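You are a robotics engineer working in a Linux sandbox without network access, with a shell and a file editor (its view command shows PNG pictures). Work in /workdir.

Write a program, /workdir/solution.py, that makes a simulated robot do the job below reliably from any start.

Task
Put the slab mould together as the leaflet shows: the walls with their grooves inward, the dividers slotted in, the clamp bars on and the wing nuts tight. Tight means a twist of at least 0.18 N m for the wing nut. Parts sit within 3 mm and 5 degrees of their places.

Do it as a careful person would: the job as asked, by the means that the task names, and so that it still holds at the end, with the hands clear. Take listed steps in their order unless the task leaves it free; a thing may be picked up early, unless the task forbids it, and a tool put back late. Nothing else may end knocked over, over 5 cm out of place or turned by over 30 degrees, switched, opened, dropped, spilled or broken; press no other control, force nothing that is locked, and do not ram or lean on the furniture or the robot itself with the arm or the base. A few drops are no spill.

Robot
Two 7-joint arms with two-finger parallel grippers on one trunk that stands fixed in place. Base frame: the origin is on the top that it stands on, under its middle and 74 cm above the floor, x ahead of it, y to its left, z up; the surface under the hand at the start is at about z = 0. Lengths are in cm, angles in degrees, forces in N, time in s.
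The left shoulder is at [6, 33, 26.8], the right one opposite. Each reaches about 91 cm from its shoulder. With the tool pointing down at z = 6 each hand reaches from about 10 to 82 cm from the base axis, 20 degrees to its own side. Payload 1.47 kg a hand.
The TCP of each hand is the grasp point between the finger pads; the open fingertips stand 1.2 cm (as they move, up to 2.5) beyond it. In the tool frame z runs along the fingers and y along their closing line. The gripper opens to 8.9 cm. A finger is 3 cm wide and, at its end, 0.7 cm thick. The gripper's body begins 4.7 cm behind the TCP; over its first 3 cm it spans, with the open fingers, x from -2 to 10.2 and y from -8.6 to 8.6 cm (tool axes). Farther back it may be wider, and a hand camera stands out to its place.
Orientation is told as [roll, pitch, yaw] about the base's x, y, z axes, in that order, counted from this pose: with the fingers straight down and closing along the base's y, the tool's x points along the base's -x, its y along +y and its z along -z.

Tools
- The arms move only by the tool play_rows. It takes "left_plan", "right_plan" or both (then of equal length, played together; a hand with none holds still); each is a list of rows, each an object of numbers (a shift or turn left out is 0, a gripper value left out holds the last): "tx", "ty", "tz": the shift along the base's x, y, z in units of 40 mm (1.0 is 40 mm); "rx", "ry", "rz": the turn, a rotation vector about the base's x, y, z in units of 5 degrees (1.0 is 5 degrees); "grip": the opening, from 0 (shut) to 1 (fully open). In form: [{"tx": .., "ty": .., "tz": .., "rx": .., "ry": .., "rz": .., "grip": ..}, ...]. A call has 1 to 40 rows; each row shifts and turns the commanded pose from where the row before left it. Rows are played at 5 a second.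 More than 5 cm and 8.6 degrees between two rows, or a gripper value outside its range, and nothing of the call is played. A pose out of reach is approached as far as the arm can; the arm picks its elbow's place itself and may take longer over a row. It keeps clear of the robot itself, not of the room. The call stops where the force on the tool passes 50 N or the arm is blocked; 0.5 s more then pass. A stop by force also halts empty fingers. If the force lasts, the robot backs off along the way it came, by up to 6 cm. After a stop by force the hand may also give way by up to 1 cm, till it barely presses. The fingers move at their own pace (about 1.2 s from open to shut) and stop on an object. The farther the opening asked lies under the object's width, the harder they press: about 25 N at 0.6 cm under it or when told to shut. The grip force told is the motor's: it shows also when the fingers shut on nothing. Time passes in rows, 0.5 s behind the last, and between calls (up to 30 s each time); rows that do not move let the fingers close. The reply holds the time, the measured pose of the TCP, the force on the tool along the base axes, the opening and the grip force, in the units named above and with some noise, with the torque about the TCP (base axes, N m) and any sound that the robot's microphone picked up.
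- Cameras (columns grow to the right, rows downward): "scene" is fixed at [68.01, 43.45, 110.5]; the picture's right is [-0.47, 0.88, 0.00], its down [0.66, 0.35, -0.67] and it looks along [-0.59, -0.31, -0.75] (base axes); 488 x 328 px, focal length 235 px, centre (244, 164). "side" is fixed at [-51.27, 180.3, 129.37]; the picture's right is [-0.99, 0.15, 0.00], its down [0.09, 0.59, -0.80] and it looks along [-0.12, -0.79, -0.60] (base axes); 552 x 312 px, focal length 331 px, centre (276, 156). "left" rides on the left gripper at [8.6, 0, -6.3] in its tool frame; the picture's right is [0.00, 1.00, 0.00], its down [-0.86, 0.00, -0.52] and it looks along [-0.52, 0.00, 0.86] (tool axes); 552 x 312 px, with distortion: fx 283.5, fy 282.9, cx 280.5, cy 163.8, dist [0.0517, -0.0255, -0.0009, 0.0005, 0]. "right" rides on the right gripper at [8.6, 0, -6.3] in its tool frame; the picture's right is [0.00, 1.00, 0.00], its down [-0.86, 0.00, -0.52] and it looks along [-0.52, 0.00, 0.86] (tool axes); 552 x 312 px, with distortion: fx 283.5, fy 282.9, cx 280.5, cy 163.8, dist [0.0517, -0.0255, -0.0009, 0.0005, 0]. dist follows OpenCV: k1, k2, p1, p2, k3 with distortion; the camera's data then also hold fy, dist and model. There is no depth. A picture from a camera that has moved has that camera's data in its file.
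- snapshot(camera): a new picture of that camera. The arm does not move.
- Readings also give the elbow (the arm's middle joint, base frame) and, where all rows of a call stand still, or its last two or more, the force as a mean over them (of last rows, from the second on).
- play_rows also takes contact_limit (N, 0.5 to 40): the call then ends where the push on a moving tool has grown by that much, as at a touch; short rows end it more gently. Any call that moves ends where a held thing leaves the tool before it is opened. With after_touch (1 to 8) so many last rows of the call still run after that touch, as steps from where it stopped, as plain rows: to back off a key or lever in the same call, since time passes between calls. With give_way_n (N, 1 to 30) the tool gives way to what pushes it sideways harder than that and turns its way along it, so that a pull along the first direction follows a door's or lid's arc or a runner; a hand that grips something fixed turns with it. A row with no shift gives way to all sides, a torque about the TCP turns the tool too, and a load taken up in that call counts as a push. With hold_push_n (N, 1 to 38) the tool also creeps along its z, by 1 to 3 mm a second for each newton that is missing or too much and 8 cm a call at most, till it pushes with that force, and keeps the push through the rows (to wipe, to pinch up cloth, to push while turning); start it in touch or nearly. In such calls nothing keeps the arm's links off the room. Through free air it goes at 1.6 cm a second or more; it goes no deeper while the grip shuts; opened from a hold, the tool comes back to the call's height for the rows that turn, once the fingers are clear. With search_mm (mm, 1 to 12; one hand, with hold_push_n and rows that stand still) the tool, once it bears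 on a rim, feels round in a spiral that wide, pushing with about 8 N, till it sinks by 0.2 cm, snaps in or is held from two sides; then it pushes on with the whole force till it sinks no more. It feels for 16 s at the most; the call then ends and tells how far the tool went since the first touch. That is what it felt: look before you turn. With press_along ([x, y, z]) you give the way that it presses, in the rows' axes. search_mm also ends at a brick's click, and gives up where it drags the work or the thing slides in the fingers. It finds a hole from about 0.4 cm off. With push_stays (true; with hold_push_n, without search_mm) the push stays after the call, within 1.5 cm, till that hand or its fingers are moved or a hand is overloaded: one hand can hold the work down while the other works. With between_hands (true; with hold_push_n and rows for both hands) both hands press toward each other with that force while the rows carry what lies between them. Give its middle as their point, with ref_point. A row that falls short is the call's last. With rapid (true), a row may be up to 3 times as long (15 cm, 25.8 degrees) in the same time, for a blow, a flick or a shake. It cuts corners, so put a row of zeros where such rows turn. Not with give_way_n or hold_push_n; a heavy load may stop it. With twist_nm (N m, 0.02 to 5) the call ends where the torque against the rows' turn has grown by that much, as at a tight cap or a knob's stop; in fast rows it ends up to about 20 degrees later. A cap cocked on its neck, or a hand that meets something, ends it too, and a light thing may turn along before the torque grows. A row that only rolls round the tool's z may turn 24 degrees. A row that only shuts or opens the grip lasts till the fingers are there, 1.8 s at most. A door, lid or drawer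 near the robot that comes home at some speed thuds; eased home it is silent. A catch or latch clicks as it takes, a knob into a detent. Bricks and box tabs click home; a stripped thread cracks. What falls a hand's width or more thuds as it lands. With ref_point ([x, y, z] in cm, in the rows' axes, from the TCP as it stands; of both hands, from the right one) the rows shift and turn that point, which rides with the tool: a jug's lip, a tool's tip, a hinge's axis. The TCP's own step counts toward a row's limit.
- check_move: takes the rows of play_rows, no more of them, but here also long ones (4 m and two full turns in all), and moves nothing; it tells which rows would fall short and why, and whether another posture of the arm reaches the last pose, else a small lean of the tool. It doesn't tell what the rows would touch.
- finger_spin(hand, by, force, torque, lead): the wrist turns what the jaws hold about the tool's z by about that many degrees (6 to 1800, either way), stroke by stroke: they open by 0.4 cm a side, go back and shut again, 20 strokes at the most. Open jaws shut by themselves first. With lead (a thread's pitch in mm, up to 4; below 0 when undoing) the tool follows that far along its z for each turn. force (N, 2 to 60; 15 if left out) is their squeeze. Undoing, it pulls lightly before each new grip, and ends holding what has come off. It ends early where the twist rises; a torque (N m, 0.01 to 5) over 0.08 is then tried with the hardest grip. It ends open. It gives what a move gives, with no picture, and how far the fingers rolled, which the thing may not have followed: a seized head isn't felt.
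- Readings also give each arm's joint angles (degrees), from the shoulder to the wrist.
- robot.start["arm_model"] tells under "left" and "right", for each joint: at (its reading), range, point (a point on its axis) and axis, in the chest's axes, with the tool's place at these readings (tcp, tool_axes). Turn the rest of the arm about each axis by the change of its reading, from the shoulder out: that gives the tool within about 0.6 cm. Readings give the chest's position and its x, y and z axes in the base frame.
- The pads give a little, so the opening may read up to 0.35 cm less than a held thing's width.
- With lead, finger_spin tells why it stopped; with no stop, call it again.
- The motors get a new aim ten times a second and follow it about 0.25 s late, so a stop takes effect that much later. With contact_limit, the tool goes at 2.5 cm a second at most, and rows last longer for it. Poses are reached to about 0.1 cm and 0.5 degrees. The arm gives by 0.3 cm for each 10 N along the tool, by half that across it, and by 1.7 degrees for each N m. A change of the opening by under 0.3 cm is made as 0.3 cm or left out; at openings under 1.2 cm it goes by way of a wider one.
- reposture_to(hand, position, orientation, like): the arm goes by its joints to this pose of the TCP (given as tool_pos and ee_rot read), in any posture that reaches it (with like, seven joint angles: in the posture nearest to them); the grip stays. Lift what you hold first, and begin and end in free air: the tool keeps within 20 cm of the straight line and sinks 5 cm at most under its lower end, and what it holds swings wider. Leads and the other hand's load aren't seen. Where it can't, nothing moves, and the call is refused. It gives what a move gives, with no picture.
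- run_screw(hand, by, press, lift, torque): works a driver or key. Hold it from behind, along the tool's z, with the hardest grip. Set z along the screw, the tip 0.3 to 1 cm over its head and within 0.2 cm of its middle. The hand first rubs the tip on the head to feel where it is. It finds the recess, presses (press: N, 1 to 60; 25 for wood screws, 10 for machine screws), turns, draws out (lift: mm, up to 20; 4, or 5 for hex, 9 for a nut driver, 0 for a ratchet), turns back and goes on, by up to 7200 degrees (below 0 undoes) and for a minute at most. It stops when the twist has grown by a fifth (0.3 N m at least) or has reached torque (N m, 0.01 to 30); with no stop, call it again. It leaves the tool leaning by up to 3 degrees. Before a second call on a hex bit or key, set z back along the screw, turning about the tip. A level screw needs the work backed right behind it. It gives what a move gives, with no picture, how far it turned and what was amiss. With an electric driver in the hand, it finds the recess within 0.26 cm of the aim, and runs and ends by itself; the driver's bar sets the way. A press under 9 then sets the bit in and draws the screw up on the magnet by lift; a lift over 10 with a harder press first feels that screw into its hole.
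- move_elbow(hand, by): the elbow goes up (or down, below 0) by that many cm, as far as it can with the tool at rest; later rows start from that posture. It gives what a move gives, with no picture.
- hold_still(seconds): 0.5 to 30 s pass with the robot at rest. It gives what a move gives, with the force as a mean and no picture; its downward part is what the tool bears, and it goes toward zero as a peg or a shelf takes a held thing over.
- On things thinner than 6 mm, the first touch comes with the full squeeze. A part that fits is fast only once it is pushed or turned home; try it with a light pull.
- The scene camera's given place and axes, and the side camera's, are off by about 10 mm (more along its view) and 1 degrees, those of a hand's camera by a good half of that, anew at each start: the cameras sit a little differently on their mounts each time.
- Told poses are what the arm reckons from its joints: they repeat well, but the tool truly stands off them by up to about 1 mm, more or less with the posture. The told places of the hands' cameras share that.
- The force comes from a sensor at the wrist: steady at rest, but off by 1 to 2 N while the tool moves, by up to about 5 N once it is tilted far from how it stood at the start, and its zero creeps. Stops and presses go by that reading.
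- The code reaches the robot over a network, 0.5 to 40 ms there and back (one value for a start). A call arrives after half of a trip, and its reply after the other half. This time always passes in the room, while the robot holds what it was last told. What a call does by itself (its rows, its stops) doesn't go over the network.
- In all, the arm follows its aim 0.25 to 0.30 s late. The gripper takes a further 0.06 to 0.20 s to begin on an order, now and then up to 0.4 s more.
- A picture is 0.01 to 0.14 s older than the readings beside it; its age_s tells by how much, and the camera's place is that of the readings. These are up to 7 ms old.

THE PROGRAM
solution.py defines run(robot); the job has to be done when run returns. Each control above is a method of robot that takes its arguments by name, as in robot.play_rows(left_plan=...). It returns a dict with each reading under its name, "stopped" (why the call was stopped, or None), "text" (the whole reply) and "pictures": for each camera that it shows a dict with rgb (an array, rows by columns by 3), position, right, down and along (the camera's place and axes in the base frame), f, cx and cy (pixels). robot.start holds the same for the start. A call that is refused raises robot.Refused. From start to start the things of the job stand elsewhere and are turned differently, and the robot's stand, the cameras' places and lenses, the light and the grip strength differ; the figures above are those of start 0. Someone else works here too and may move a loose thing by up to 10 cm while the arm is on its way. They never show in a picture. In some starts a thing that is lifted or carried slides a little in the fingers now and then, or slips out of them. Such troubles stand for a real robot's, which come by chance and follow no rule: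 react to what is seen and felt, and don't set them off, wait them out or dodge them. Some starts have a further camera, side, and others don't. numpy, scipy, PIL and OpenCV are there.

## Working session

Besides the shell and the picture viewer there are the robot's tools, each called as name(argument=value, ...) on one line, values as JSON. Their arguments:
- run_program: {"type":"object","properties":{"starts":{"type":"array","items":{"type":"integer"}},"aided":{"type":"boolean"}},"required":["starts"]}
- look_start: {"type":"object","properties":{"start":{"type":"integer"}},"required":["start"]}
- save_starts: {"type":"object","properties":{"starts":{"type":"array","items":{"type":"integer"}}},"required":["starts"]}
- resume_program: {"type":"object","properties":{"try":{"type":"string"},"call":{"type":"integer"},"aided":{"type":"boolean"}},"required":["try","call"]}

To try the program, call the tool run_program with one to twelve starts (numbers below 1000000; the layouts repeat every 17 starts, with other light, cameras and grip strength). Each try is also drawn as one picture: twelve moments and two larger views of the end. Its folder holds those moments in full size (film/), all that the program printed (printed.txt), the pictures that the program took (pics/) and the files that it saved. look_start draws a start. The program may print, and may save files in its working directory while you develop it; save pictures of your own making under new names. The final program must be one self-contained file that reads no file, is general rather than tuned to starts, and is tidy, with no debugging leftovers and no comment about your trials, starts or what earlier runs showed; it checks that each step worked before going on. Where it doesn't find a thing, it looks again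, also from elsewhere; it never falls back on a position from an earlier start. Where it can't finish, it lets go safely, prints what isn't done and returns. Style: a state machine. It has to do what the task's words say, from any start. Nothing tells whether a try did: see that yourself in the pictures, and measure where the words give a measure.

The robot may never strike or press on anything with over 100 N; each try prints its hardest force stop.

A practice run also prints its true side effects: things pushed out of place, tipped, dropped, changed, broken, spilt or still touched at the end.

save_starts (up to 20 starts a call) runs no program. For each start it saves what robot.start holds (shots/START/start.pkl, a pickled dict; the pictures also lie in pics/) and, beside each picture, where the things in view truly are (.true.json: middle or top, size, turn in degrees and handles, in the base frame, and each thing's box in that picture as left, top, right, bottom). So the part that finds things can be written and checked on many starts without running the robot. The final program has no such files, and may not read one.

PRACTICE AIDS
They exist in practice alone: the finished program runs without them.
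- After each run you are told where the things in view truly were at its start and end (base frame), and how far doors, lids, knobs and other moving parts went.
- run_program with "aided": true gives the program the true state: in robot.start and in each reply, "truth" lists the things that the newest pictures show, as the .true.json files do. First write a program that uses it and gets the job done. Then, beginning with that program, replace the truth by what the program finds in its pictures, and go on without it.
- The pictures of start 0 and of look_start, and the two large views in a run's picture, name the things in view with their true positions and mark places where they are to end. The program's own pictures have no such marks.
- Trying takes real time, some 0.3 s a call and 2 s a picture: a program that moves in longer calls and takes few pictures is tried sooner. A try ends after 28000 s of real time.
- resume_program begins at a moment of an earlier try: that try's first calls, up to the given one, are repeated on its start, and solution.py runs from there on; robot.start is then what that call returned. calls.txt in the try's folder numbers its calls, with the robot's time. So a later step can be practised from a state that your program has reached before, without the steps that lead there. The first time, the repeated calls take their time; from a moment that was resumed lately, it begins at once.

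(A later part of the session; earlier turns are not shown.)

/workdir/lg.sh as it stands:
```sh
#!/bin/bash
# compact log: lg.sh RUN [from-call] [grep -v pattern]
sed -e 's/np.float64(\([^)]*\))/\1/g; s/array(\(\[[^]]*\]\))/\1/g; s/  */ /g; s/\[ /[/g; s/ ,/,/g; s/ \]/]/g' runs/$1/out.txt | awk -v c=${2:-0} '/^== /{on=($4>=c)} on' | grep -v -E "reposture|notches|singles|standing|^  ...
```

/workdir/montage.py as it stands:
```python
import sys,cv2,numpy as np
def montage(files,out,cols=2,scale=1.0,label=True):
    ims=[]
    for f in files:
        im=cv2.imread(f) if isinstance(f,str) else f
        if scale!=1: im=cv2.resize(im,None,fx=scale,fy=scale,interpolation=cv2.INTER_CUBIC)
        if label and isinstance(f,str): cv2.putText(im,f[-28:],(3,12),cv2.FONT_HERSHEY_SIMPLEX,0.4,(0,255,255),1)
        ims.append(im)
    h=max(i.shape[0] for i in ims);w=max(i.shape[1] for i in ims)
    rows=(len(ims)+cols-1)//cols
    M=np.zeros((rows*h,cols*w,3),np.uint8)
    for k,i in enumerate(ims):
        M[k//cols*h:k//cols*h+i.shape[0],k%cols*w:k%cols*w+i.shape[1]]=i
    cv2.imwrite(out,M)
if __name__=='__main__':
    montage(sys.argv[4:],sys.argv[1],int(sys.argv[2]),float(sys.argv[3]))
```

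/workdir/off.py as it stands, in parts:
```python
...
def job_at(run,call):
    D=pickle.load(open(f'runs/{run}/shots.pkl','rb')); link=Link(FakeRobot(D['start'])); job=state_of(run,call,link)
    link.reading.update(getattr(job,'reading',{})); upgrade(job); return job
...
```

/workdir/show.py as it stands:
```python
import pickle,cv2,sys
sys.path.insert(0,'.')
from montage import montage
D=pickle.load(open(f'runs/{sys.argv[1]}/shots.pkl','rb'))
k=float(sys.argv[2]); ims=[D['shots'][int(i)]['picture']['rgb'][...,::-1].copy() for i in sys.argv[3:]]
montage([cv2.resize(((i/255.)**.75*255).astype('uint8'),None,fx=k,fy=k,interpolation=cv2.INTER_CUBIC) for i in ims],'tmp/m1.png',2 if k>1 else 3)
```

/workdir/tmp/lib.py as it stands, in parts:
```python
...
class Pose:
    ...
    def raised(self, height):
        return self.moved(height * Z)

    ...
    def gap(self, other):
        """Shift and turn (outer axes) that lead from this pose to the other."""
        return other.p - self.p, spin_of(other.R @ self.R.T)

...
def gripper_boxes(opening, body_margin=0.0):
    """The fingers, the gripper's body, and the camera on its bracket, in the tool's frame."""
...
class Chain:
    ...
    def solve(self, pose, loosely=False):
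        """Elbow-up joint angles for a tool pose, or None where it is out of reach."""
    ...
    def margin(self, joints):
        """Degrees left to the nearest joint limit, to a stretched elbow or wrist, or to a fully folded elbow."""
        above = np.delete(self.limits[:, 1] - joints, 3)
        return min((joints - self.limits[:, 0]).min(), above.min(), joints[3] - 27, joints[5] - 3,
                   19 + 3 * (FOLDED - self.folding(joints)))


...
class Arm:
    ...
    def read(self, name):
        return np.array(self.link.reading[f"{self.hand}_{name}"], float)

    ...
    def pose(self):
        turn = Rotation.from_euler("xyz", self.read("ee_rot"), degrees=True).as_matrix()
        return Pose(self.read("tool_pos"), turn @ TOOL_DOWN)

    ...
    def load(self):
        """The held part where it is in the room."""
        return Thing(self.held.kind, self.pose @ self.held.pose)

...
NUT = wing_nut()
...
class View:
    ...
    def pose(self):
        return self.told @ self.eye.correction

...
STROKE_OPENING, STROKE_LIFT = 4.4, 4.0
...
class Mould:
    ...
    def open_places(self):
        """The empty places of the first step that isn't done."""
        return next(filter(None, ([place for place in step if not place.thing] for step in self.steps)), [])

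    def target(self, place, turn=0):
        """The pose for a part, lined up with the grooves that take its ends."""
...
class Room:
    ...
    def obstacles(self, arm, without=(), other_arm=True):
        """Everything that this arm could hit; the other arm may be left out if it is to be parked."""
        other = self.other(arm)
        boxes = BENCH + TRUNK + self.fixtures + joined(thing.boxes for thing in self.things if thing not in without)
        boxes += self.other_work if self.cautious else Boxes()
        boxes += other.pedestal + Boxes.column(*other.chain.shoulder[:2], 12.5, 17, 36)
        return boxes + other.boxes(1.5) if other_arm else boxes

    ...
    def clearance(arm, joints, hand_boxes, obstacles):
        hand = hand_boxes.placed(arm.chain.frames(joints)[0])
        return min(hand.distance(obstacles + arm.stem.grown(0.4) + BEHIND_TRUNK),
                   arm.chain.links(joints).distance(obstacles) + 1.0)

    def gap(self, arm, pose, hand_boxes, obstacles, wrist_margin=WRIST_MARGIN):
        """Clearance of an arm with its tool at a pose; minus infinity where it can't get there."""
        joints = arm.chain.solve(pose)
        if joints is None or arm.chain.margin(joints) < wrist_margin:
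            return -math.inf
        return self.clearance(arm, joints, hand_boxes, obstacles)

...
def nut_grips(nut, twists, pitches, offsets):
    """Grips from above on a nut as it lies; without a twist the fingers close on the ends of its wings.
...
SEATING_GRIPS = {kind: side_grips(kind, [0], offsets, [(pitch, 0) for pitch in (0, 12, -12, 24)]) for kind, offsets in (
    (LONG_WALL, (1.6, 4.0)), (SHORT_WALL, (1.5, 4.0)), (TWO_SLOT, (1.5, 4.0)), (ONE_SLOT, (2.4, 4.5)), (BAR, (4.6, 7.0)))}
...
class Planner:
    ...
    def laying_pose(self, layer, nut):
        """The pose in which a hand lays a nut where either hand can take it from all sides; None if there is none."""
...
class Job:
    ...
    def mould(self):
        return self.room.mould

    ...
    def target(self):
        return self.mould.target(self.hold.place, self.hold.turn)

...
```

```bash
cd /workdir; W=200 ./lg.sh 032_start67 100 "mould q|peck|   at|turned|regrip|nut\?|way |long wall \[|short wall \[|divider \[|bar \[" | head -42; W=170 ./lg.sh 032_start67 890 "mould q|peck|   at|turned|regrip|nut\?" | grep "^==" | head -30; cat tmp/exp_stop2.py; cat stop.py; sed -n 1,200p runs/032_start67/printed.txt | cut -c1-250 | tail -40
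```

```text
== make_room call 118 real 517 clock 255.7 shot 32
 slide [0. 0. 0.]
== choose call 118 real 541 clock 255.7 shot 32
== hover call 118 real 546 clock 255.7 shot 32
 refit q 1.00 0.98 [193. 47.] [0.057 0.008 -0.045] [0.057 0.009 -0.045 -0. -0. -0.006] [0.009 0.003 0.011 0. 0. 0.023]
 relocated [35.883 -10.102 3.224] [-0.057 -0.009 -0.045] [0. 0. -0.006]
== reach_down call 122 real 574 clock 294.7 shot 33
 down False ([0.005, 0.091, -0.016], [0.098, 0.203, 0.284])
== pick_up call 124 real 579 clock 299.1 shot 33
 gripped 1.21 1.2 ([0.015, 0.051, -0.016], [-0.002, 0.203, 0.183])
== set_level call 128 real 593 clock 304.1 shot 33
 rest True [-0. -5. 2.6] 2.166 ([-0.1, 0.1, 0.2], [0.04, 0.05, 0.01])
 anew ([-0.045, 0.057, 0.044], [0.409, 0.182, -0.])
== line_up call 139 real 625 clock 323.0 shot 34
 refit q 0.92 0.61 [74. 16.] [0.015 0.028 0.] [0.015 0.027 0. 0. 0. 0.049] [0.003 0.005 0. 0. 0. 0.046]
 line up ([0.016, -0.017, 0.023], [0.1, -0.004, 0.008])
 refit q 0.93 0.61 [74. 16.] [0. -0. 0.] [0. -0. 0. 0. 0. -0.002] [0.003 0.005 0. 0. 0. 0.045]
 line up ([0.019, -0.017, 0.023], [0.1, -0.004, 0.004])
== seat call 153 real 648 clock 337.0 shot 36
 at -0.51 [-0.022 0.019 0.294]
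 pressed [0. 0.] -0.0 [[0.083, 0.404, 0.6], [-0.025, -0.111, -0.01]]
== let_go call 164 real 673 clock 352.2 shot 36
== check_part call 174 real 694 clock 369.1 shot 36
== choose call 177 real 698 clock 372.5 shot 37
== hover call 177 real 699 clock 372.5 shot 37
 refit q 1.00 0.98 [198. 48.] [0.089 0.108 -0.03] [0.089 0.109 -0.028 -0. -0. -0.272] [0.009 0.003 0.01 0. 0. 0.022]
 relocated [35.847 -15.199 3.241] [-0.089 -0.109 -0.028] [0. 0. -0.272]
== reach_down call 181 real 707 clock 379.6 shot 38
 down False ([0.043, -0.009, 0.058], [-0.042, 0.087, -0.289])
== pick_up call 183 real 710 clock 383.9 shot 38
 gripped 1.21 1.2 ([0.023, -0.019, 0.048], [-0.14, 0.088, 0.331])
== set_level call 187 real 720 clock 388.9 shot 38
 rest True [0. 5. 2.6] -0.051 ([0.1, 0., 0.6], [0.11, 0.01, -0.02])
== line_up call 195 real 747 clock 405.5 shot 39
 refit q 0.93 0.95 [84. 18.] [-0.005 -0.025 -0.] [-0.005 -0.027 -0. -0. -0. 0.054] [0.004 0.004 0. 0. 0. 0.038]
 line up ([-0.014, 0.072, -0.02], [-0.1, 0.004, -0.03])
 refit q 0.94 0.95 [85. 20.] [-0.02 -0.034 -0.] [-0.02 -0.034 -0. -0. -0. -0.02] [0.004 0.004 0. 0. 0. 0.037]
 line up ([0.012, -0.077, -0.025], [-0.1, 0.004, 0.036])
== seat call 211 real 777 clock 422.0 shot 41
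 at -0.45 [0.008 -0.062 0.351]
 pressed [0. 0.] 0.02 [[0.3, 0.013, 0.5], [-0.042, 0.048, -0.02]]
== let_go call 217 real 791 clock 431.5 shot 41
== choose call 896 real 2492 clock 1580.7 shot 93
== hover call 896 real 2493 clock 1580.7 shot 93
== reach_down call 911 real 2528 clock 1619.2 shot 94
== pick_up call 914 real 2533 clock 1624.8 shot 94
== hand_over call 918 real 2539 clock 1629.8 shot 94
== set_level call 944 real 2606 clock 1679.7 shot 96
== search_near call 945 real 2610 clock 1682.9 shot 96
== choose call 956 real 2632 clock 1700.1 shot 100
== hover call 956 real 2641 clock 1700.1 shot 100
== reach_down call 969 real 2678 clock 1743.6 shot 101
== pick_up call 972 real 2684 clock 1749.2 shot 101
== lay_down call 976 real 2692 clock 1754.4 shot 101
== search_near call 982 real 2710 clock 1768.1 shot 101
== choose call 1003 real 2753 clock 1812.7 shot 105
== hover call 1003 real 2754 clock 1812.7 shot 105
== reach_down call 1014 real 2778 clock 1844.0 shot 106
== pick_up call 1017 real 2784 clock 1849.8 shot 106
== hand_over call 1021 real 2791 clock 1854.8 shot 106
== set_level call 1045 real 2856 clock 1902.2 shot 108
== search_near call 1046 real 2859 clock 1904.8 shot 108
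== choose call 1057 real 2878 clock 1922.0 shot 112
== hover call 1057 real 2879 clock 1922.0 shot 112
== reach_down call 1068 real 2905 clock 1952.5 shot 113
== regroup call 1072 real 2912 clock 1959.0 shot 113
== choose call 1074 real 2915 clock 1963.4 shot 113
== hover call 1074 real 2916 clock 1963.4 shot 113
== reach_down call 1079 real 2925 clock 1974.7 shot 114
== pick_up call 1082 real 2930 clock 1980.5 shot 114
== hand_over call 1086 real 2936 clock 1985.6 shot 114
== set_level call 1108 real 2995 clock 2029.8 shot 116

_T0=time.time()
def STOP(job,state): return time.time()-_T0>3000 or job.all_setbacks>12 or all(p.thing for p in job.mould.steps[0]) and state==job.choose

def run(robot):
    if RESUME: CALLS[0]=RESUME[0]; job,state=load_state(robot,RESUME[1])
    else: job=Job(robot); state=job.look_around
    t0=time.time(); JOB[0]=job
    try:
        while state:
            save_state(job,state)
            TAG[0]=state.__name__; log('==',state.__name__,'call',CALLS[0],'real',round(time.time()-t0),'clock',job.arms[0].link.reading['clock'],'shot',len(SHOTS))
            if STOP(job,state): break
            try: state=state()
            except Trouble as trouble: state=job.setback(state,trouble)
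        log('end',round(time.time()-t0),len(SHOTS),'setbacks',job.all_setbacks)
    except Exception:
        import traceback; log(traceback.format_exc()); print(traceback.format_exc())
    finally: dump(robot)

_T0=time.time()
def STOP(job,state): return time.time()-_T0>5400 or job.all_setbacks>12
Setback: the wing nut slipped out of the right hand.
Setback: the wing nut slipped out of the right hand.
Setback: the wing nut slipped out of the right hand.
Setback: the fingers met something at the wing nut.
Setback: the wing nut slipped out of the right hand.
Setback: the wing nut slipped out of the left hand.
Setback: the fingers missed the wing nut.
Setback: the fingers missed the wing nut.
Setback: the fingers met something at the wing nut.
Setback: the wing nut slipped out of the left hand.
Setback: the fingers missed the wing nut.
Not done: wing nut, tightening the wing nuts.
```

```bash
cd /workdir; W=220 ./lg.sh 032_start64 640 "mould q|peck|   at|turned|regrip|nut\? 0.[01]|way " | head -42; echo ......; W=220 ./lg.sh 032_start62 1505 "mould q|peck|   at|turned|regrip|nut\? 0.1[0-5]|way |press" | head -100 | cut -c1-180
```

```text
== check_part call 643 real 1696 clock 1150.1 shot 79
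 long wall [0.043 0.014 -0.] -0.13
 long wall [0.011 -0. -0.] -0.07
 short wall [-0.005 -0.065 -0.] 0.10
 short wall [0. 0.029 -0.] -0.15
 two-slot divider [-0.054 -0.04 -0.] -0.53
 one-slot divider [0.043 0.004 -0.] -0.04
 one-slot divider [0.027 0.017 -0.] -0.10
 clamp bar [0.037 0.001 -0.] 0.19
 clamp bar [-0.098 0.002 -0.] -0.31
== choose call 646 real 1700 clock 1153.4 shot 80
 plan wing nut [19.294 66.639 0.783] [('left', [0.335, 1.904, -0.011], [-0.139, -0.858, 0.495], 1.3, None, 0), ('right', [0., 0., 3.787], [0., 0., -1.], 0.6, [-9., -11., 8.2], 240)] [[31.986, 5.146, 15.216]] None
== hover call 646 real 1701 clock 1153.4 shot 80
 refit nut q 0.82 1 ([-0., 0.05, 0.], [-0., 0., -0.364])
 relocated [19.29 66.705 0.763] [0.004 0.074 -0.043] [-1.242 -0.548 -0.674]
== reach_down call 651 real 1712 clock 1163.5 shot 81
 down True ([0.008, -0.008, 0.346], [0.104, -0.093, 0.069])
== pick_up call 654 real 1718 clock 1169.4 shot 81
 gripped 3.47 3.541535910835689 ([0.028, -0.138, 0.116], [0.109, -0.191, 0.09])
== hand_over call 658 real 1725 clock 1174.3 shot 81
 TROUBLE the wing nut slipped out of the left hand
 from [2.9 -21.9 0.4 159.4 71.8 46.7 36.1] goal [31.699 6.105 16.714] [28.696 -25.651 0. 166.64 97.826 43.221 37.164]
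 at left [37.88 13.87 16.77] [22.5 -49.1 -102.4] [8. -23.4 3.9 162. 81.6 46.7 36.2] F [-0.6 0.1 0.] T [-0.04 -0.04 0.07] w 0.0 15.5
 heard: thud | stopped in row 3 (left hand): the held thing left the tool; the commanded pose is now the measured one
== search_near call 662 real 1740 clock 1183.8 shot 81
 nut? 0.40 q 0.66 [38.38 13.87 0.9] [38.587 14.005 1.509] 3
 find wing nut [37.88 13.87 2.] [([38.587, 14.005, 1.509], [-0.114, 0.051, 0.992])]
== choose call 675 real 1763 clock 1203.9 shot 85
 plan wing nut [38.587 14.005 1.509] [('right', [-0.508, -0.316, 2.509], [0.114, -0.051, -0.992], 1.1, None, 0)] [] [35.861 6.135 3.497]
== hover call 675 real 1770 clock 1203.9 shot 85
 TROUBLE the wing nut is not where it was
== search_near call 686 real 1803 clock 1241.6 shot 86
 nut? 0.40 q 0.66 [38.601 14.033 0.9] [38.626 14.015 1.394] 3
 find wing nut [38.601 14.033 2.] [([38.626, 14.015, 1.394], [0.125, -0.069, 0.99])]
== choose call 705 real 1848 clock 1283.1 shot 90
 plan wing nut [38.626 14.015 1.394] [('right', [0.517, 0.292, 2.493], [-0.125, 0.069, -0.99], 1.1, None, 0)] [] [35.861 6.135 3.497]
== hover call 705 real 1856 clock 1283.1 shot 90
 TROUBLE the wing nut is not where it was
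== search_near call 716 real 1888 clock 1319.2 shot 91
 nut? 0.40 q 0.66 [38.623 14.001 0.9] [38.604 14.003 1.517] 3
 nut? 0.20 q 0.20 [25.123 15.751 8.5] [25.312 15.849 8.204] 3
 find wing nut [38.623 14.001 2.] [([38.604, 14.003, 1.517], [-0.111, 0.053, 0.992])]
......
== choose call 1513 real 3956 clock 2635.9 shot 127
 plan wing nut [35.794 -2.531 1.939] [('right', [0., 0., 3.787], [0., 0., -1.], 0.8, [9., 11., 8.2], 270)] [] None
== hover call 1513 real 3957 clock 2635.9 shot 127
 refit nut q 0.67 1 ([-0.025, 0.064, -0.001], [-0., 0., 0.501])
 relocated [35.762 -2.467 1.859] [-0.043 0.108 -0.081] [2.389 0.578 -0.579]
== reach_down call 1516 real 3960 clock 2640.7 shot 128
 down False ([0.006, 0.057, 0.113], [0.028, -0.055, -0.532])
== pick_up call 1518 real 3963 clock 2645.1 shot 128
 gripped 0.35 0.37 ([0.006, 0.047, 0.103], [-0.024, 0.031, -0.534])
== set_level call 1522 real 3969 clock 2650.1 shot 128
 rest True [9. 8. 8.2] 0.115 ([0.6, -0.2, -0.4], [0.02, 0.13, 0.02])
== line_up call 1531 real 4000 clock 2672.8 shot 129
 line up ([-0.009, -0.024, 0.019], [0.1, 0.003, -0.068])
 line up ([-0.006, -0.033, 0.016], [0.1, 0.003, -0.077])
== seat call 1538 real 4008 clock 2678.3 shot 131
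 at -0.47 [0.053 0.015 0.734]
== run_down call 1544 real 4025 clock 2687.7 shot 131
== choose call 1586 real 4203 clock 2786.7 shot 131
== search_near call 1586 real 4212 clock 2786.7 shot 131
 nut? 0.51 q 0.83 [37.215 6.672 0.9] [37.387 6.938 1.361] 4
 nut? 0.22 q 0.24 [43.965 -8.078 8.5] [43.825 -7.375 9.422] 2
 nut? 0.19 q 0.25 [41.715 -7.828 8.5] [42.763 -7.15 9.964] 2
 nut? 0.18 q 0.16 [37.965 11.422 8.5] [37.353 12.242 8.916] 4
 nut? 0.17 q 0.41 [36.715 -8.078 8.5] [35.921 -9.305 8.082] 2
 nut? 0.16 q 0.15 [41.715 6.672 8.5] [42.024 6.804 10.387] 4
 nut? 0.16 q 0.11 [32.965 5.422 8.5] [32.561 5.441 9.854] 4
 find wing nut [37.215 6.922 2.] [([37.387, 6.938, 1.361], [0.156, 0.87, -0.468])]
== choose call 1606 real 4252 clock 2835.4 shot 135
== search_near call 1606 real 4271 clock 2835.4 shot 135
 nut? 0.50 q 0.83 [37.137 6.688 0.9] [37.403 6.918 1.409] 4
 nut? 0.22 q 0.23 [43.887 -8.062 8.5] [44.355 -7.723 8.996] 2
 nut? 0.18 q 0.21 [41.637 -7.812 8.5] [42.104 -7.122 9.952] 2
 nut? 0.18 q 0.17 [37.887 11.438 8.5] [38.351 11.427 9.878] 3
 nut? 0.17 q 0.40 [36.387 -8.062 8.5] [35.548 -9.202 8.234] 2
 nut? 0.17 q 0.11 [33.137 5.438 8.5] [32.41 5.79 9.351] 4
 nut? 0.16 q 0.16 [41.637 6.688 8.5] [42.072 6.668 10.144] 4
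 find wing nut [37.387 6.938 2.] [([37.403, 6.918, 1.409], [0.12, 0.896, -0.428])]
== choose call 1616 real 4297 clock 2870.2 shot 139
 plan wing nut [37.403 6.918 1.409] [('right', [0.126, 1.678, 0.234], [-0.12, -0.896, 0.428], 0.0, None, 0)] [] [35.983 7.336 3.329]
== hover call 1616 real 4309 clock 2870.2 shot 139
 refit nut q 0.85 1 ([-0.021, -0.015, 0.002], [0., -0., -0.116])
 relocated [37.372 6.894 1.415] [-0.016 -0.021 0.032] [-0.49 1.616 0.115]
== reach_down call 1627 real 4338 clock 2912.9 shot 140
 down True ([-0.093, 0.035, 0.102], [-0.156, -0.16, -0.213])
== pick_up call 1630 real 4342 clock 2918.7 shot 140
 gripped 1.29 2.6902284915837296 ([-0.023, -0.195, -0.668], [-0.377, -0.132, -0.313])
== lay_down call 1634 real 4349 clock 2923.6 shot 140
== search_near call 1642 real 4379 clock 2941.5 shot 140
 nut? 0.50 q 0.83 [35.7 7.29 0.9] [35.601 7.032 1.389] 4
 nut? 0.24 q 0.23 [43.2 -7.71 8.5] [43.219 -7.327 9.565] 2
 nut? 0.20 q 0.41 [35.95 -7.71 8.5] [35.269 -8.894 8.544] 2
 nut? 0.20 q 0.10 [31.45 6.04 8.5] [30.772 6.252 9.377] 4
 nut? 0.19 q 0.20 [40.95 -7.46 8.5] [42.239 -7.511 8.561] 2
 nut? 0.18 q 0.20 [36.45 11.79 8.5] [36.268 11.888 8.85] 3
 nut? 0.16 q 0.15 [40.2 7.04 8.5] [40.559 6.729 9.789] 4
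 find wing nut [35.95 7.29 2.] [([35.601, 7.032, 1.389], [0.147, 0.931, -0.335])]
== choose call 1661 real 4409 clock 2982.8 shot 144
 plan wing nut [35.601 7.032 1.389] [('right', [0.046, 1.696, 0.22], [-0.147, -0.931, 0.335], 0.0, None, 0)] [] [35.983 7.336 3.329]
== hover call 1661 real 4423 clock 2982.8 shot 144
 refit nut q 0.90 1 ([-0.05, -0.043, -0.001], [-0., -0., 0.026])
 relocated [35.535 6.965 1.427] [-0.074 -0.063 0.05] [0.562 -0.51 0.534]
== reach_down call 1672 real 4452 clock 3027.3 shot 145
 down True ([-0.04, 0.008, 0.19], [-0., -0., 0.241])
== pick_up call 1675 real 4456 clock 3033.2 shot 145
 gripped 3.55 3.599203807308802 ([-0.05, 0.028, 0.], [-0., -0., 0.241])
== lay_down call 1679 real 4461 clock 3038.2 shot 145
 TROUBLE the wing nut slipped out of the right hand
 from [41.6 17. 12.3 119.6 -5.2 43.9 -62.9] goal [35.983 7.336 5.329] [53.379 21.154 0. 120.859 -0. 37.979 -66.62]
 at right [36. 7.34 5.32] [0. -0.1 -60.] [42. 21.6 11.7 120.7 -7. 38.3 -61.6] F [0.5 -0.5 -0.3] T [0. 0.12 0.02] w 1.6 28.0
== search_near call 1681 real 4466 clock 3042.9 shot 145
 nut? 0.24 q 0.23 [43.5 -7.66 8.5] [43.619 -7.225 9.649] 2
 nut? 0.20 q 0.21 [41.25 -7.41 8.5] [42.564 -7.997 8.31] 2
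 nut? 0.20 q 0.41 [36. -7.66 8.5] [35.197 -8.909 8.506] 2
 find wing nut [36. 7.34 2.] []
 nut? 0.31 q 0.38 [32.5 -9.16 8.5] [31.794 -8.294 9.641] 4
 nut? 0.30 q 0.39 [27.5 -9.41 8.5] [28.551 -9.803 7.688] 5
 nut? 0.30 q 0.38 [30.25 -9.41 8.5] [30.072 -9.18 8.64] 4
 nut? 0.26 q 0.41 [37.5 -10.66 3.] [36.711 -11.101 4.912] 5
 nut? 0.26 q 0.47 [34.75 -8.41 8.5] [34.219 -8.162 9.886] 5
 nut? 0.26 q 0.40 [25.25 -9.66 8.5] [27.488 -9.682 8.15] 5
 nut? 0.26 q 0.38 [26. -10.66 3.] [26.031 -11.773 4.144] 5
 nut? 0.23 q 0.42 [39.75 -10.41 3.] [38.538 -11.673 3.996] 4
 nut? 0.22 q 0.32 [42.75 -20.91 8.5] [43.041 -19.877 6.955] 2
 nut? 0.22 q 0.42 [37. -8.66 8.5] [35.574 -9.226 8.118] 4
 find wing nut [36. 7.34 2.] []
== choose call 1738 real 4618 clock 3170.5 shot 157
== search_wide call 1738 real 4618 clock 3170.5 shot 157
 nut? 0.25 q 0.33 [24.517 -27.943 8.5] [24.735 -27.653 7.73] 2
 nut? 0.21 q 0.33 [39.767 -33.193 8.5] [40.332 -32.362 6.739] 2
 nut? 0.21 q 0.34 [43.517 -15.193 8.5] [43.459 -13.717 9.254] 2
 nut? 0.21 q 0.21 [26.267 -33.443 8.5] [26.475 -32.96 6.744] 2
 nut? 0.17 q 0.12 [43.267 -17.443 8.5] [43.421 -17.82 8.757] 2
 nut? 0.17 q 0.30 [38.267 -15.443 8.5] [38.498 -15.812 8.566] 3
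 nut? 0.16 q 0.34 [24.017 -21.693 8.5] [23.911 -21.376 7.69] 2
 find wing nut [36.767 -21.943 2.] []
 nut? 0.22 q 0.33 [24.017 -27.401 8.5] [23.981 -27.02 8.48] 2
 nut? 0.21 q 0.43 [14.767 -24.151 8.5] [13.255 -23.638 10.643] 2
 nut? 0.20 q 0.40 [9.767 -20.651 8.5] [10.046 -20.566 9.919] 2
 nut? 0.19 q 0.33 [21.517 -15.901 3.] [22.489 -16.285 3.5] 2
 nut? 0.18 q 0.30 [23.767 -22.651 8.5] [23.72 -22.8 7.672] 2
```

```bash
cd /workdir; python show.py 032_start64 1.2 81 82 83 85; cat > t52.py <<'E'
exec(open('off.py').read())
job=job_at('032_start62',1586); P=job.planner; room=job.room
print('base',job.mould.base.pose.p,job.mould.base.pose.yaw,[ (t.kind.name,t.middle,t.pose.R[2]) for t in room.loose])
print([p.pose.p for p in job.mould.open_places()], room.free_spots)
puts=P.puts(job.mould.open_places()); print([(p.arm.hand,p.turn,round(p.cost,1)) for p in puts])
nut=room.loose[0]
for c in (True,False):
    room.cautious=c
    picks=P.picks(nut, nut_grips(nut, (0, 180), (0, 12, -12), (0, 0.5, -0.5, 0.9, -0.9))); print([(p.arm.hand,round(p.cost,1)) for p in picks])
    grips = nut_grips(nut, range(0, 360, 15), (0, 14, -14, 23, -23, 30, -30, 38, -36, 46), (0, 0.5, -0.5)); picks=P.picks(nut,grips); print(len(picks),[(p.arm.hand,round(p.cost,1)) for p in picks[:5]])
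    print([P.laying_pose(a,nut) for a in job.arms])
print([ (a.hand,a.chain.shoulder) for a in job.arms])
E
python t52.py
```

```text
base [ 32.695 -22.008  -0.111] 91.42681035013149 []
[array([-9. , 11. ,  8.2])] [array([24.458, -2.636,  0.759]), array([24.471,  2.364,  0.759]), array([24.483,  7.364,  0.759]), array([35.958, -2.664,  0.759]), array([35.971,  2.336,  0.759]), array([35.983,  7.336,  0.759]), array([ 22.86 , -43.797,   0.742]), array([ 22.826, -49.172,   0.742]), array([ 22.793, -54.547,   0.742]), array([ 34.36 , -43.869,   0.742]), array([ 34.326, -49.244,   0.742]), array([ 34.292, -54.619,   0.742])]
[]Traceback (most recent call last):
  File "/workdir/t52.py", line 6, in <module>
    nut=room.loose[0]
        ~~~~~~~~~~^^^
IndexError: list index out of range
```

View /workdir/tmp/m1.png

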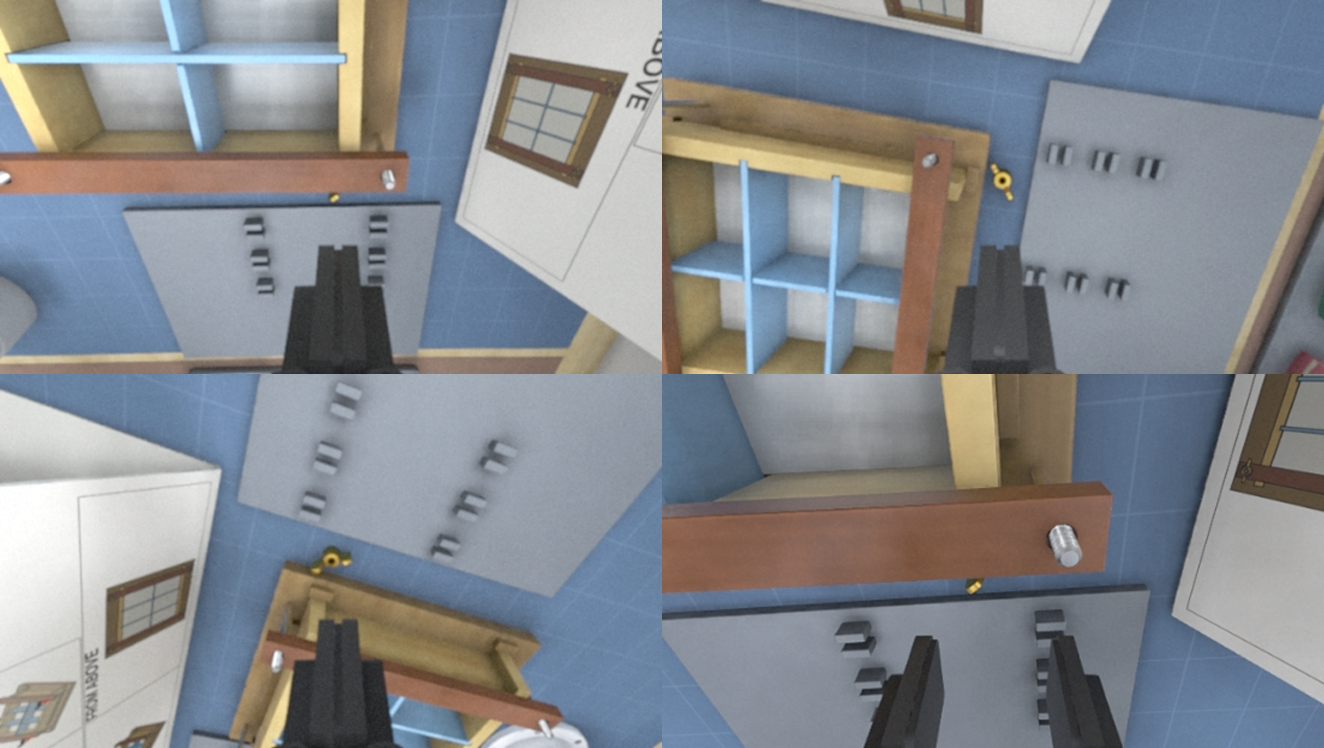

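```bash
cd /workdir; cat > t52.py <<'E'
exec(open('off.py').read())
S=pickle.load(open('runs/032_start62/states.pkl','rb')); cs=sorted(S)
for call in (cs[3],cs[4],765,1586):
    job=job_at('032_start62',call); P=job.planner; room=job.room; m=job.mould
    place=m.steps[-1][2]
    print(call,'base',m.base.pose.p,m.base.pose.yaw,place.pose.p,m.target(place).p,room.cautious)
    print([(p.arm.hand,p.turn,round(p.cost,1)) for p in P.puts([place])])
    if call in(cs[4],1586):
      for arm in job.arms:
        g=SEATING_GRIPS[NUT][0]; hand, obstacles = gripper_boxes(STROKE_OPENING, 0.7), room.obstacles(arm, [None], other_arm=False)
        out=[]
        for turn in range(0,360,30):
            pose=m.target(place,turn)@g.pose; j=arm.chain.solve(pose,True)
            out.append((turn, None if j is None else (round(arm.chain.margin(j)), round(j[3]), round(room.clearance(arm,j,hand,obstacles),1), round(room.gap(arm,pose.raised(4),hand,obstacles),1))))
        print(arm.hand,str(out).replace('np.float64',''))
E
python t52.py; W=200 ./lg.sh 032_start62 0 | grep -E "slide|slid|eyes"
```

```text
122 base [ 32.774 -21.934  -0.055] 91.42574768784097 [-9.  11.   8.2] [ 22.001 -31.205   8.145] True
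[('right', 210, np.float64(4.9)), ('right', 180, np.float64(4.9)), ('right', 240, np.float64(4.9))]
126 base [ 32.774 -21.934  -0.055] 91.42574768784097 [-9.  11.   8.2] [ 22.001 -31.205   8.145] True
[('right', 210, np.float64(4.9)), ('right', 180, np.float64(4.9)), ('right', 240, np.float64(4.9))]
left [(0, (44, 71, -4.5, -4.5)), (30, (44, 71, -4.6, -4.8)), (60, (44, 71, -4.4, -3.5)), (90, (44, 71, -4.4, -2.4)), (120, (44, 71, -4.4, -3.6)), (150, (38, 71, -4.6, -4.8)), (180, (8, 71, -4.5, -inf)), (210, (12, 71, -4.6, -4.8)), (240, (42, 71, -5.3, -5.3)), (270, (44, 71, -7.1, -7.8)), (300, (44, 71, -6.9, -7.3)), (330, (44, 71, -4.6, -4.8))]
right [(0, (11, 182, 1.9, 2.4)), (30, (11, 182, 1.8, 2.3)), (60, (11, 182, 1.8, 3.6)), (90, (11, 182, 1.9, 4.2)), (120, (11, 182, 1.8, 3.8)), (150, (11, 182, 1.8, 1.8)), (180, (11, 182, 1.9, 2.4)), (210, (11, 182, 1.8, 2.3)), (240, (11, 182, 1.7, 1.7)), (270, (0, 182, -2.0, -inf)), (300, (11, 182, -0.9, -0.9)), (330, (11, 182, 1.8, 1.8))]
765 base [ 32.775 -21.905  -0.022] 91.29060005964588 [-9.  11.   8.2] [ 21.98  -31.151   8.178] True
[('right', 210, np.float64(4.9)), ('right', 240, np.float64(4.9)), ('right', 180, np.float64(4.9))]
1586 base [ 32.695 -22.008  -0.111] 91.42681035013149 [-9.  11.   8.2] [ 21.923 -31.279   8.089] False
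[]
left [(0, (43, 70, -4.6, -4.6)), (30, (43, 70, -4.6, -4.8)), (60, (43, 70, -4.5, -3.5)), (90, (43, 70, -4.5, -2.5)), (120, (43, 70, -4.5, -3.7)), (150, (37, 70, -4.6, -4.9)), (180, (7, 70, -4.6, -inf)), (210, (13, 70, -4.6, -4.8)), (240, (43, 70, -5.4, -5.4)), (270, (43, 70, -7.2, -7.9)), (300, (43, 70, -7.0, -7.2)), (330, (43, 70, -4.6, -4.9))]
right [(0, (10, 182, 1.4, 2.4)), (30, (10, 182, 1.4, 2.3)), (60, (10, 182, 1.4, 3.6)), (90, (10, 182, 1.4, 4.2)), (120, (10, 182, 1.4, 3.7)), (150, (10, 182, 1.4, 1.8)), (180, (10, 182, 1.4, 2.4)), (210, (10, 182, 1.4, 2.3)), (240, (10, 182, 1.4, 1.6)), (270, (0, 182, -2.0, -inf)), (300, (10, 182, -0.8, -0.8)), (330, (10, 182, 1.4, 1.8))]
 eyes [[0.3, -0.425, -0.319, -0.595, -0.9, 0.286], [0.051, 0.334, -0.351, -0.028, -0.082, -0.418]] [0.9, 0.98, 0.96, 1.0, 1.0, 0.96, 1.0, 0.98, 1.0, 0.96] base [32.774 -21.934 -0.055] 91.4257476878409
 slide [0. 0. 0.]
```

```bash
cd /workdir; W=260 ./lg.sh 032_start64 100 "peck|   at|turned|regrip|nut\? 0.[01]" | head -12;  sed -n '100,125p' runs/032_start64/calls.txt | cut -c1-200; for r in runs/029* runs/032*; do echo $r $(grep -h -E "^  slide|^  slid " $r/out.txt | sed 's/  */ /g' | cut -c1-60 | tr '\n' ' ') $(grep -c "base's rail" $r/out.txt); done; W=200 ./lg.sh 032_start63 420 "peck|turned|regrip|nut\? 0.[01]|mould q" | head -40
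```

```text
== make_room call 110 real 370 clock 217.5 shot 32
 slide [3.999 -0.065 0.]
 mould q 0.99 n 377 [-0.014 -0.049 0.038 0.005 0.058 -0.074] [0.012 0.003 0.012 0.038 0.054 0.033]
 TROUBLE the fingers missed the base's rail
== regroup call 124 real 452 clock 279.8 shot 33
== choose call 126 real 455 clock 283.9 shot 33
 plan long wall [35.886 49.904 3.456] [('left', [-1.6, 0., 4.825], [0., 0., -1.], 0.7, [0., -8.8, 2.], 0)] [] None
== hover call 126 real 462 clock 283.9 shot 33
 refit q 1.00 0.98 [189. 47.] [-0.014 -0.022 -0.022] [-0.014 -0.022 -0.023 0. 0. -0.033] [0.008 0.002 0.01 0. 0. 0.02]
 relocated [35.9 49.926 3.434] [0.014 0.022 -0.023] [-0. -0. -0.033]
== reach_down call 129 real 469 clock 290.9 shot 34
 down False ([-0.029, -0.018, 0.008], [-0.329, -0.275, 0.27])
100 194.2 s reposture_to
101 197.8 s play_rows
102 201.4 s play_rows
103 202.8 s reposture_to
104 206.3 s play_rows
105 207.6 s reposture_to
106 210.4 s play_rows
107 210.4 s snapshot
108 214.0 s play_rows
109 217.5 s play_rows
110 217.5 s snapshot
111 251.0 s play_rows
112 254.5 s play_rows
113 256.0 s reposture_to
114 259.1 s play_rows
115 261.2 s play_rows
116 264.9 s play_rows
117 268.5 s play_rows
118 271.4 s play_rows
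119 271.4 s snapshot
120 272.8 s play_rows
121 275.3 s play_rows
122 277.1 s play_rows
123 278.5 s play_rows
124 279.8 s play_rows
125 282.7 s play_rows
runs/029_start35 slide [0. 0. 0.] 0
runs/029_start38 slide [0. 0. 0.] 0
runs/029_start39 slide [0. 0. 0.] 0
runs/029_start42 slide [0. 0. 0.] 0
runs/029_start43 slide [0. 0. 0.] 0
runs/029_start44 slide [0. 0. 0.] 0
runs/029_start45 slide [0. 0. 0.] 0
runs/029_start46 slide [0. 0. 0.] 0
runs/029_start47 slide [ 3.999 -0.066 0. ] slid [ 3.81 -0.04 -0.15] (array([-6.5, 0.1, 1. ]), array([- 0
runs/029_start48 slide [0. 0. 0.] 0
runs/029_start49 slide [0. 0. 0.] 0
runs/029_start50 slide [0. 0. 0.] 0
runs/032_start52 slide [0. 0. 0.] 0
runs/032_start53 slide [0. 0. 0.] 0
runs/032_start55 slide [0. 0. 0.] 0
runs/032_start56 slide [0. 0. 0.] 0
runs/032_start59 slide [0. 0. 0.] 0
runs/032_start60 slide [0. 0. 0.] 0
runs/032_start61 slide [0. 0. 0.] 0
runs/032_start62 slide [0. 0. 0.] 0
runs/032_start63 slide [0. 0. 0.] 0
runs/032_start64 slide [ 3.999 -0.065 0. ] 1
runs/032_start65 slide [0. 0. 0.] 0
runs/032_start67 slide [0. 0. 0.] 0
== seat call 438 real 1215 clock 733.9 shot 54
 at -0.55 [-0.026 0.007 4.45]
 pressed [0. 0.] -0.05 [[0.4, -0.011, -0.3], [-0.041, -0.039, 0.]]
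== let_go call 444 real 1237 clock 749.0 shot 54
 press short wall [-5.128 -0.004 7.473] 0.061 [0. -0.1 0.]
 TROUBLE the right hand met something on its way
 from [31.4 -36.9 0.7 172.9 0.6 44. 30.] goal [25.951 -20.564 11.74] [31.887 -41.526 0. 171.1 0.051 50.288 30.358]
 at right [25.97 -20.55 9.46] [0. 0.1 -178.5] [31.4 -37.1 0.7 173. 0.6 44. 30.] F [0. 0.1 -0.3] T [-0.02 0.01 0.01] w 0.0 22.2
 stops so far: 1, the hardest at 50 N | stopped in row 1 (right hand): the force on the tool passed its limit at 50 N (the readings are from after the stop); the commanded pose is now the measured one
== regroup call 450 real 1249 clock 758.1 shot 54
== check_part call 451 real 1253 clock 762.2 shot 54
 long wall [0.02 -0.004 -0.] -0.08
 long wall [0.014 0.001 -0.] -0.07
 short wall [0.05 -0.084 -0.] 0.25
 short wall [0.015 -0.033 -0.] -0.01
== choose call 454 real 1259 clock 768.3 shot 55
 plan two-slot divider [33.74 -29.361 2.952] [('left', [1.5, -0., 4.188], [0., 0., -1.], 0.1, [0., 0., 2.6], 180)] [] None
== hover call 454 real 1260 clock 768.3 shot 55
 refit q 0.99 0.90 [126. 28.] [0.012 -0.097 0.015] [-0.188 -0.097 0.015 -0. 0. -0.037] [0.01 0.003 0.017 0. 0. 0.03]
 relocated [33.758 -29.457 2.968] [0.017 -0.096 0.016] [-0. 0. -0.037]
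== reach_down call 467 real 1316 clock 830.2 shot 56
 down False ([0.026, 0.039, 0.033], [0.171, 0.249, 0.096])
== pick_up call 469 real 1319 clock 834.5 shot 56
 gripped 0.41 0.4 ([0.046, 0.049, -0.037], [0.176, 0.149, -0.204])
== set_level call 473 real 1331 clock 839.5 shot 56
 rest True [0. 8.9 7.] -0.124 ([-0.1, -0.5, 0.2], [-0.14, -0.01, -0.02])
== line_up call 481 real 1363 clock 855.8 shot 57
 refit q 0.92 0.64 [44. 9.] [-0.004 0.039 0.] [-0.004 0.04 0. -0. -0. 0.037] [0.004 0.007 0. 0. 0. 0.078]
 line up ([-0.03, -0.014, -0.098], [-0.002, 0.1, -0.005])
 refit q 0.92 0.64 [44. 9.] [-0.026 -0.004 0.] [-0.026 -0.005 0. -0. -0. -0.021] [0.004 0.007 0. 0. 0. 0.077]
 line up ([0.004, 0.042, -0.026], [-0.002, 0.1, -0.015])
== seat call 492 real 1386 clock 867.3 shot 59
 at -0.48 [0.012 -0.018 3.916]
 pressed [0. 0.] 0.07 [[-0.108, -0.398, -0.3], [0.008, -0.09, -0.04]]
== let_go call 502 real 1423 clock 886.2 shot 59
 press two-slot divider [-5.248 -0.004 6.873] -0.049 [0.1 0.1 0.3]
 press two-slot divider [5.24 0.009 6.873] -0.049 [-0.3 0.5 0.6]
== check_part call 512 real 1446 clock 902.6 shot 59
 long wall [0.022 0.018 -0.] -0.02
 long wall [0.009 -0.002 -0.] -0.09
```

```bash
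cd /workdir; W=240 ./lg.sh 032_start63 640 "turned|regrip|nut\? 0.[01]|mould q|wall \[|divider \[" | head -75; ./lg.sh 032_start63 0 | grep "found"
```

```text
== line_up call 646 real 1863 clock 1230.4 shot 72
 refit q 0.84 0.95 [63. 19.] [-0.03 0.116 0.] [-0.03 0.113 0. 0. -0. -0.047] [0.003 0.007 0. 0. 0. 0.082]
 line up ([-0.023, -0.126, -0.066], [0.2, 0.005, -0.025])
 refit q 0.85 0.90 [63. 19.] [-0.047 -0.029 0.] [-0.046 -0.022 0. 0. -0. 0.084] [0.003 0.007 0. 0. 0. 0.079]
 line up ([0.011, 0.028, 0.], [-0.1, -0.002, -0.123])
== seat call 660 real 1889 clock 1245.8 shot 74
 peck [0 0 0] [-0.021 -0.002 2.73] -0.08
 at -0.51 [-0. 0.028 1.89]
 pressed [0. 0.] 0.04 [[-0.602, -0.086, -0.2], [-0.012, -0.1, 0.02]]
== let_go call 673 real 1913 clock 1265.5 shot 74
 press clamp bar [-7.324 -0.004 3.673] 0.176 [-0.3 -0.2 0.8]
 press clamp bar [7.316 -0.004 3.673] 0.156 [-0.6 0.2 1.]
== check_part call 683 real 1946 clock 1296.7 shot 74
 clamp bar [0.034 0.001 -0.] -0.10
== choose call 686 real 1950 clock 1301.0 shot 75
 plan clamp bar [27.139 -49.617 1.521] [('right', [7.525, -0., 2.98], [-0.208, 0., -0.978], 3.7, [-9., 0., 7.], 180)] [] None
== hover call 686 real 1950 clock 1301.0 shot 75
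 refit q 0.99 0.97 [200. 30.] [-0.069 -0.044 -0.03] [-0.069 -0.045 -0.028 -0. -0. 0.117] [0.013 0.004 0.016 0. 0. 0.027]
 relocated [27.086 -49.68 1.494] [-0.053 -0.063 -0.028] [0. -0. 0.117]
== reach_down call 690 real 1969 clock 1323.2 shot 76
 down False ([-0.005, 0.054, -0.024], [0.065, -0.081, -0.216])
== pick_up call 692 real 1972 clock 1328.5 shot 76
 gripped 2.2 2.2 ([-0.005, 0.054, -0.024], [-0.49, 0.063, -0.209])
== set_level call 696 real 1982 clock 1335.2 shot 76
 rest True [0. 0. 7.] -0.035 ([-0.5, 0.3, 0.], [-0.03, -0.13, 0.04])
== line_up call 703 real 2022 clock 1364.9 shot 77
 refit q 0.72 0.71 [60. 19.] [0.793 0.094 -0.] [-0.008 0.101 -0. -0. 0. 0.06] [0.005 0.004 0. 0. 0. 0.057]
 line up ([-0.746, -0.119, 0.013], [-0.198, 0.095, -0.023])
 refit q 0.76 0.71 [59. 19.] [-0.038 -0.004 0.] [-0.038 0.004 0. -0. -0. 0.067] [0.005 0.003 0. 0. 0. 0.049]
 line up ([-0.042, 0.006, -0.055], [-0.002, 0.1, -0.165])
== seat call 729 real 2064 clock 1396.6 shot 79
 peck [0 0 0] [0.028 -0.018 2.642] -0.03
 at 0.0 [0.012 -0.018 2.404]
 peck [0. 0.06 0.] [0.024 0.056 2.685] 0.07
 at -0.01 [-0.016 0.057 2.395]
 peck [0. -0.06 0.] [0.021 -0.064 2.725] 0.07
 at 0.0 [0.001 -0.073 2.405]
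 peck [0.07 0. 0.] [0.057 -0.015 2.706] 0.07
 at -0.01 [0.042 -0.014 2.395]
 peck [-0.07 0. 0.] [-0.068 -0.002 2.695] 0.07
 at -0.03 [-0.097 0.019 2.375]
 peck [0. 0. 0.4] [-0.002 -0.02 2.673] 0.47
 at -0.01 [-0.027 0. 2.395]
 peck [0. 0. -0.4] [0.002 0.001 2.655] -0.35
 at -0.03 [0.002 0.001 2.375]
 peck [0.06 0.1 0.] [0.055 0.11 2.704] -0.01
 at -0.01 [0.066 0.129 2.394]
 peck [-0.06 -0.1 0.] [-0.08 -0.117 2.734] -0.01
 at 0.0 [-0.07 -0.107 2.404]
 peck [-0.12 0.05 0.] [-0.107 0.033 2.684] -0.01
 at -0.01 [-0.127 0.044 2.394]
 peck [0.12 -0.05 0.] [0.116 -0.052 2.666] -0.01
 at -0.01 [0.111 -0.042 2.394]
 TROUBLE the clamp bar did not go in
== regroup call 791 real 2166 clock 1474.1 shot 79
== set_level call 792 real 2169 clock 1476.9 shot 79
 rest True [-5.75 0. 7.] -0.066 ([-0.6, 0.2, 0.2], [-0.04, -0.1, 0.04])
 anew ([0.032, 0.055, 0.025], [0.085, 0.403, 0.126])
== line_up call 802 real 2197 clock 1496.9 shot 80
 refit q 0.65 0.67 [53. 19.] [0.226 0.102 -0.] [0.226 0.099 -0. 0. 0. -0.021] [0.006 0.005 0. 0. 0. 0.075]
 line up ([-0.232, -0.128, -0.028], [-0., 0., 0.018])
 refit q 0.71 0.67 [54. 19.] [-0.034 0.023 -0.] [-0.034 0.026 -0. 0. 0. 0.022] [0.006 0.004 0. 0. 0. 0.064]
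 line up ([0.03, -0.027, 0.04], [-0., 0., -0.054])
== seat call 823 real 2227 clock 1520.4 shot 82
 peck [0 0 0] [-0.011 -0.02 2.689] 0.05
 at 0.06 [-0.036 -0.029 2.462]
 peck [-0.27 0.05 -0.26] [-0.275 0.037 2.732] -0.35
 at 0.04 [-0.315 0.038 2.442]
 peck [0.01 -0.01 0.09] [-0.021 -0.005 2.715] 0.13
 at 0.05 [-0.01 0.005 2.445]
 peck [0.08 -0.09 0.64] [0.079 -0.073 2.729] 0.57
 at 0.03 [0.083 -0.093 2.432]
 peck [0.09 0.1 0.52] [0.078 0.097 2.662] 0.57
 at 0.05 [0.058 0.117 2.452]
 peck [0.09 0.1 0.03] [0.127 0.11 2.687] -0.05
 found long wall [35.92 9.962 3.258] 179.8
 found long wall [35.9 4.969 3.27] 179.9
 found short wall [35.906 19.967 3.254] 179.8
 found short wall [35.917 14.986 3.272] 179.9
 found one-slot divider [34.32 -36.716 2.949] 3.6
 found one-slot divider [34.085 -33.035 2.956] 3.5
 found two-slot divider [33.74 -29.361 2.952] 3.4
 found clamp bar [31.556 -41.716 1.353] 3.5
 found clamp bar [27.139 -49.617 1.521] 17.1
 found wing nut [10.561 -4.205 0.565] 95.3
 found wing nut [24.244 27.383 0.441] -147.2
 found wing nut [9.501 15.532 0.441] -155.8
 found wing nut [8.66 8.687 0.452] 159.5
```

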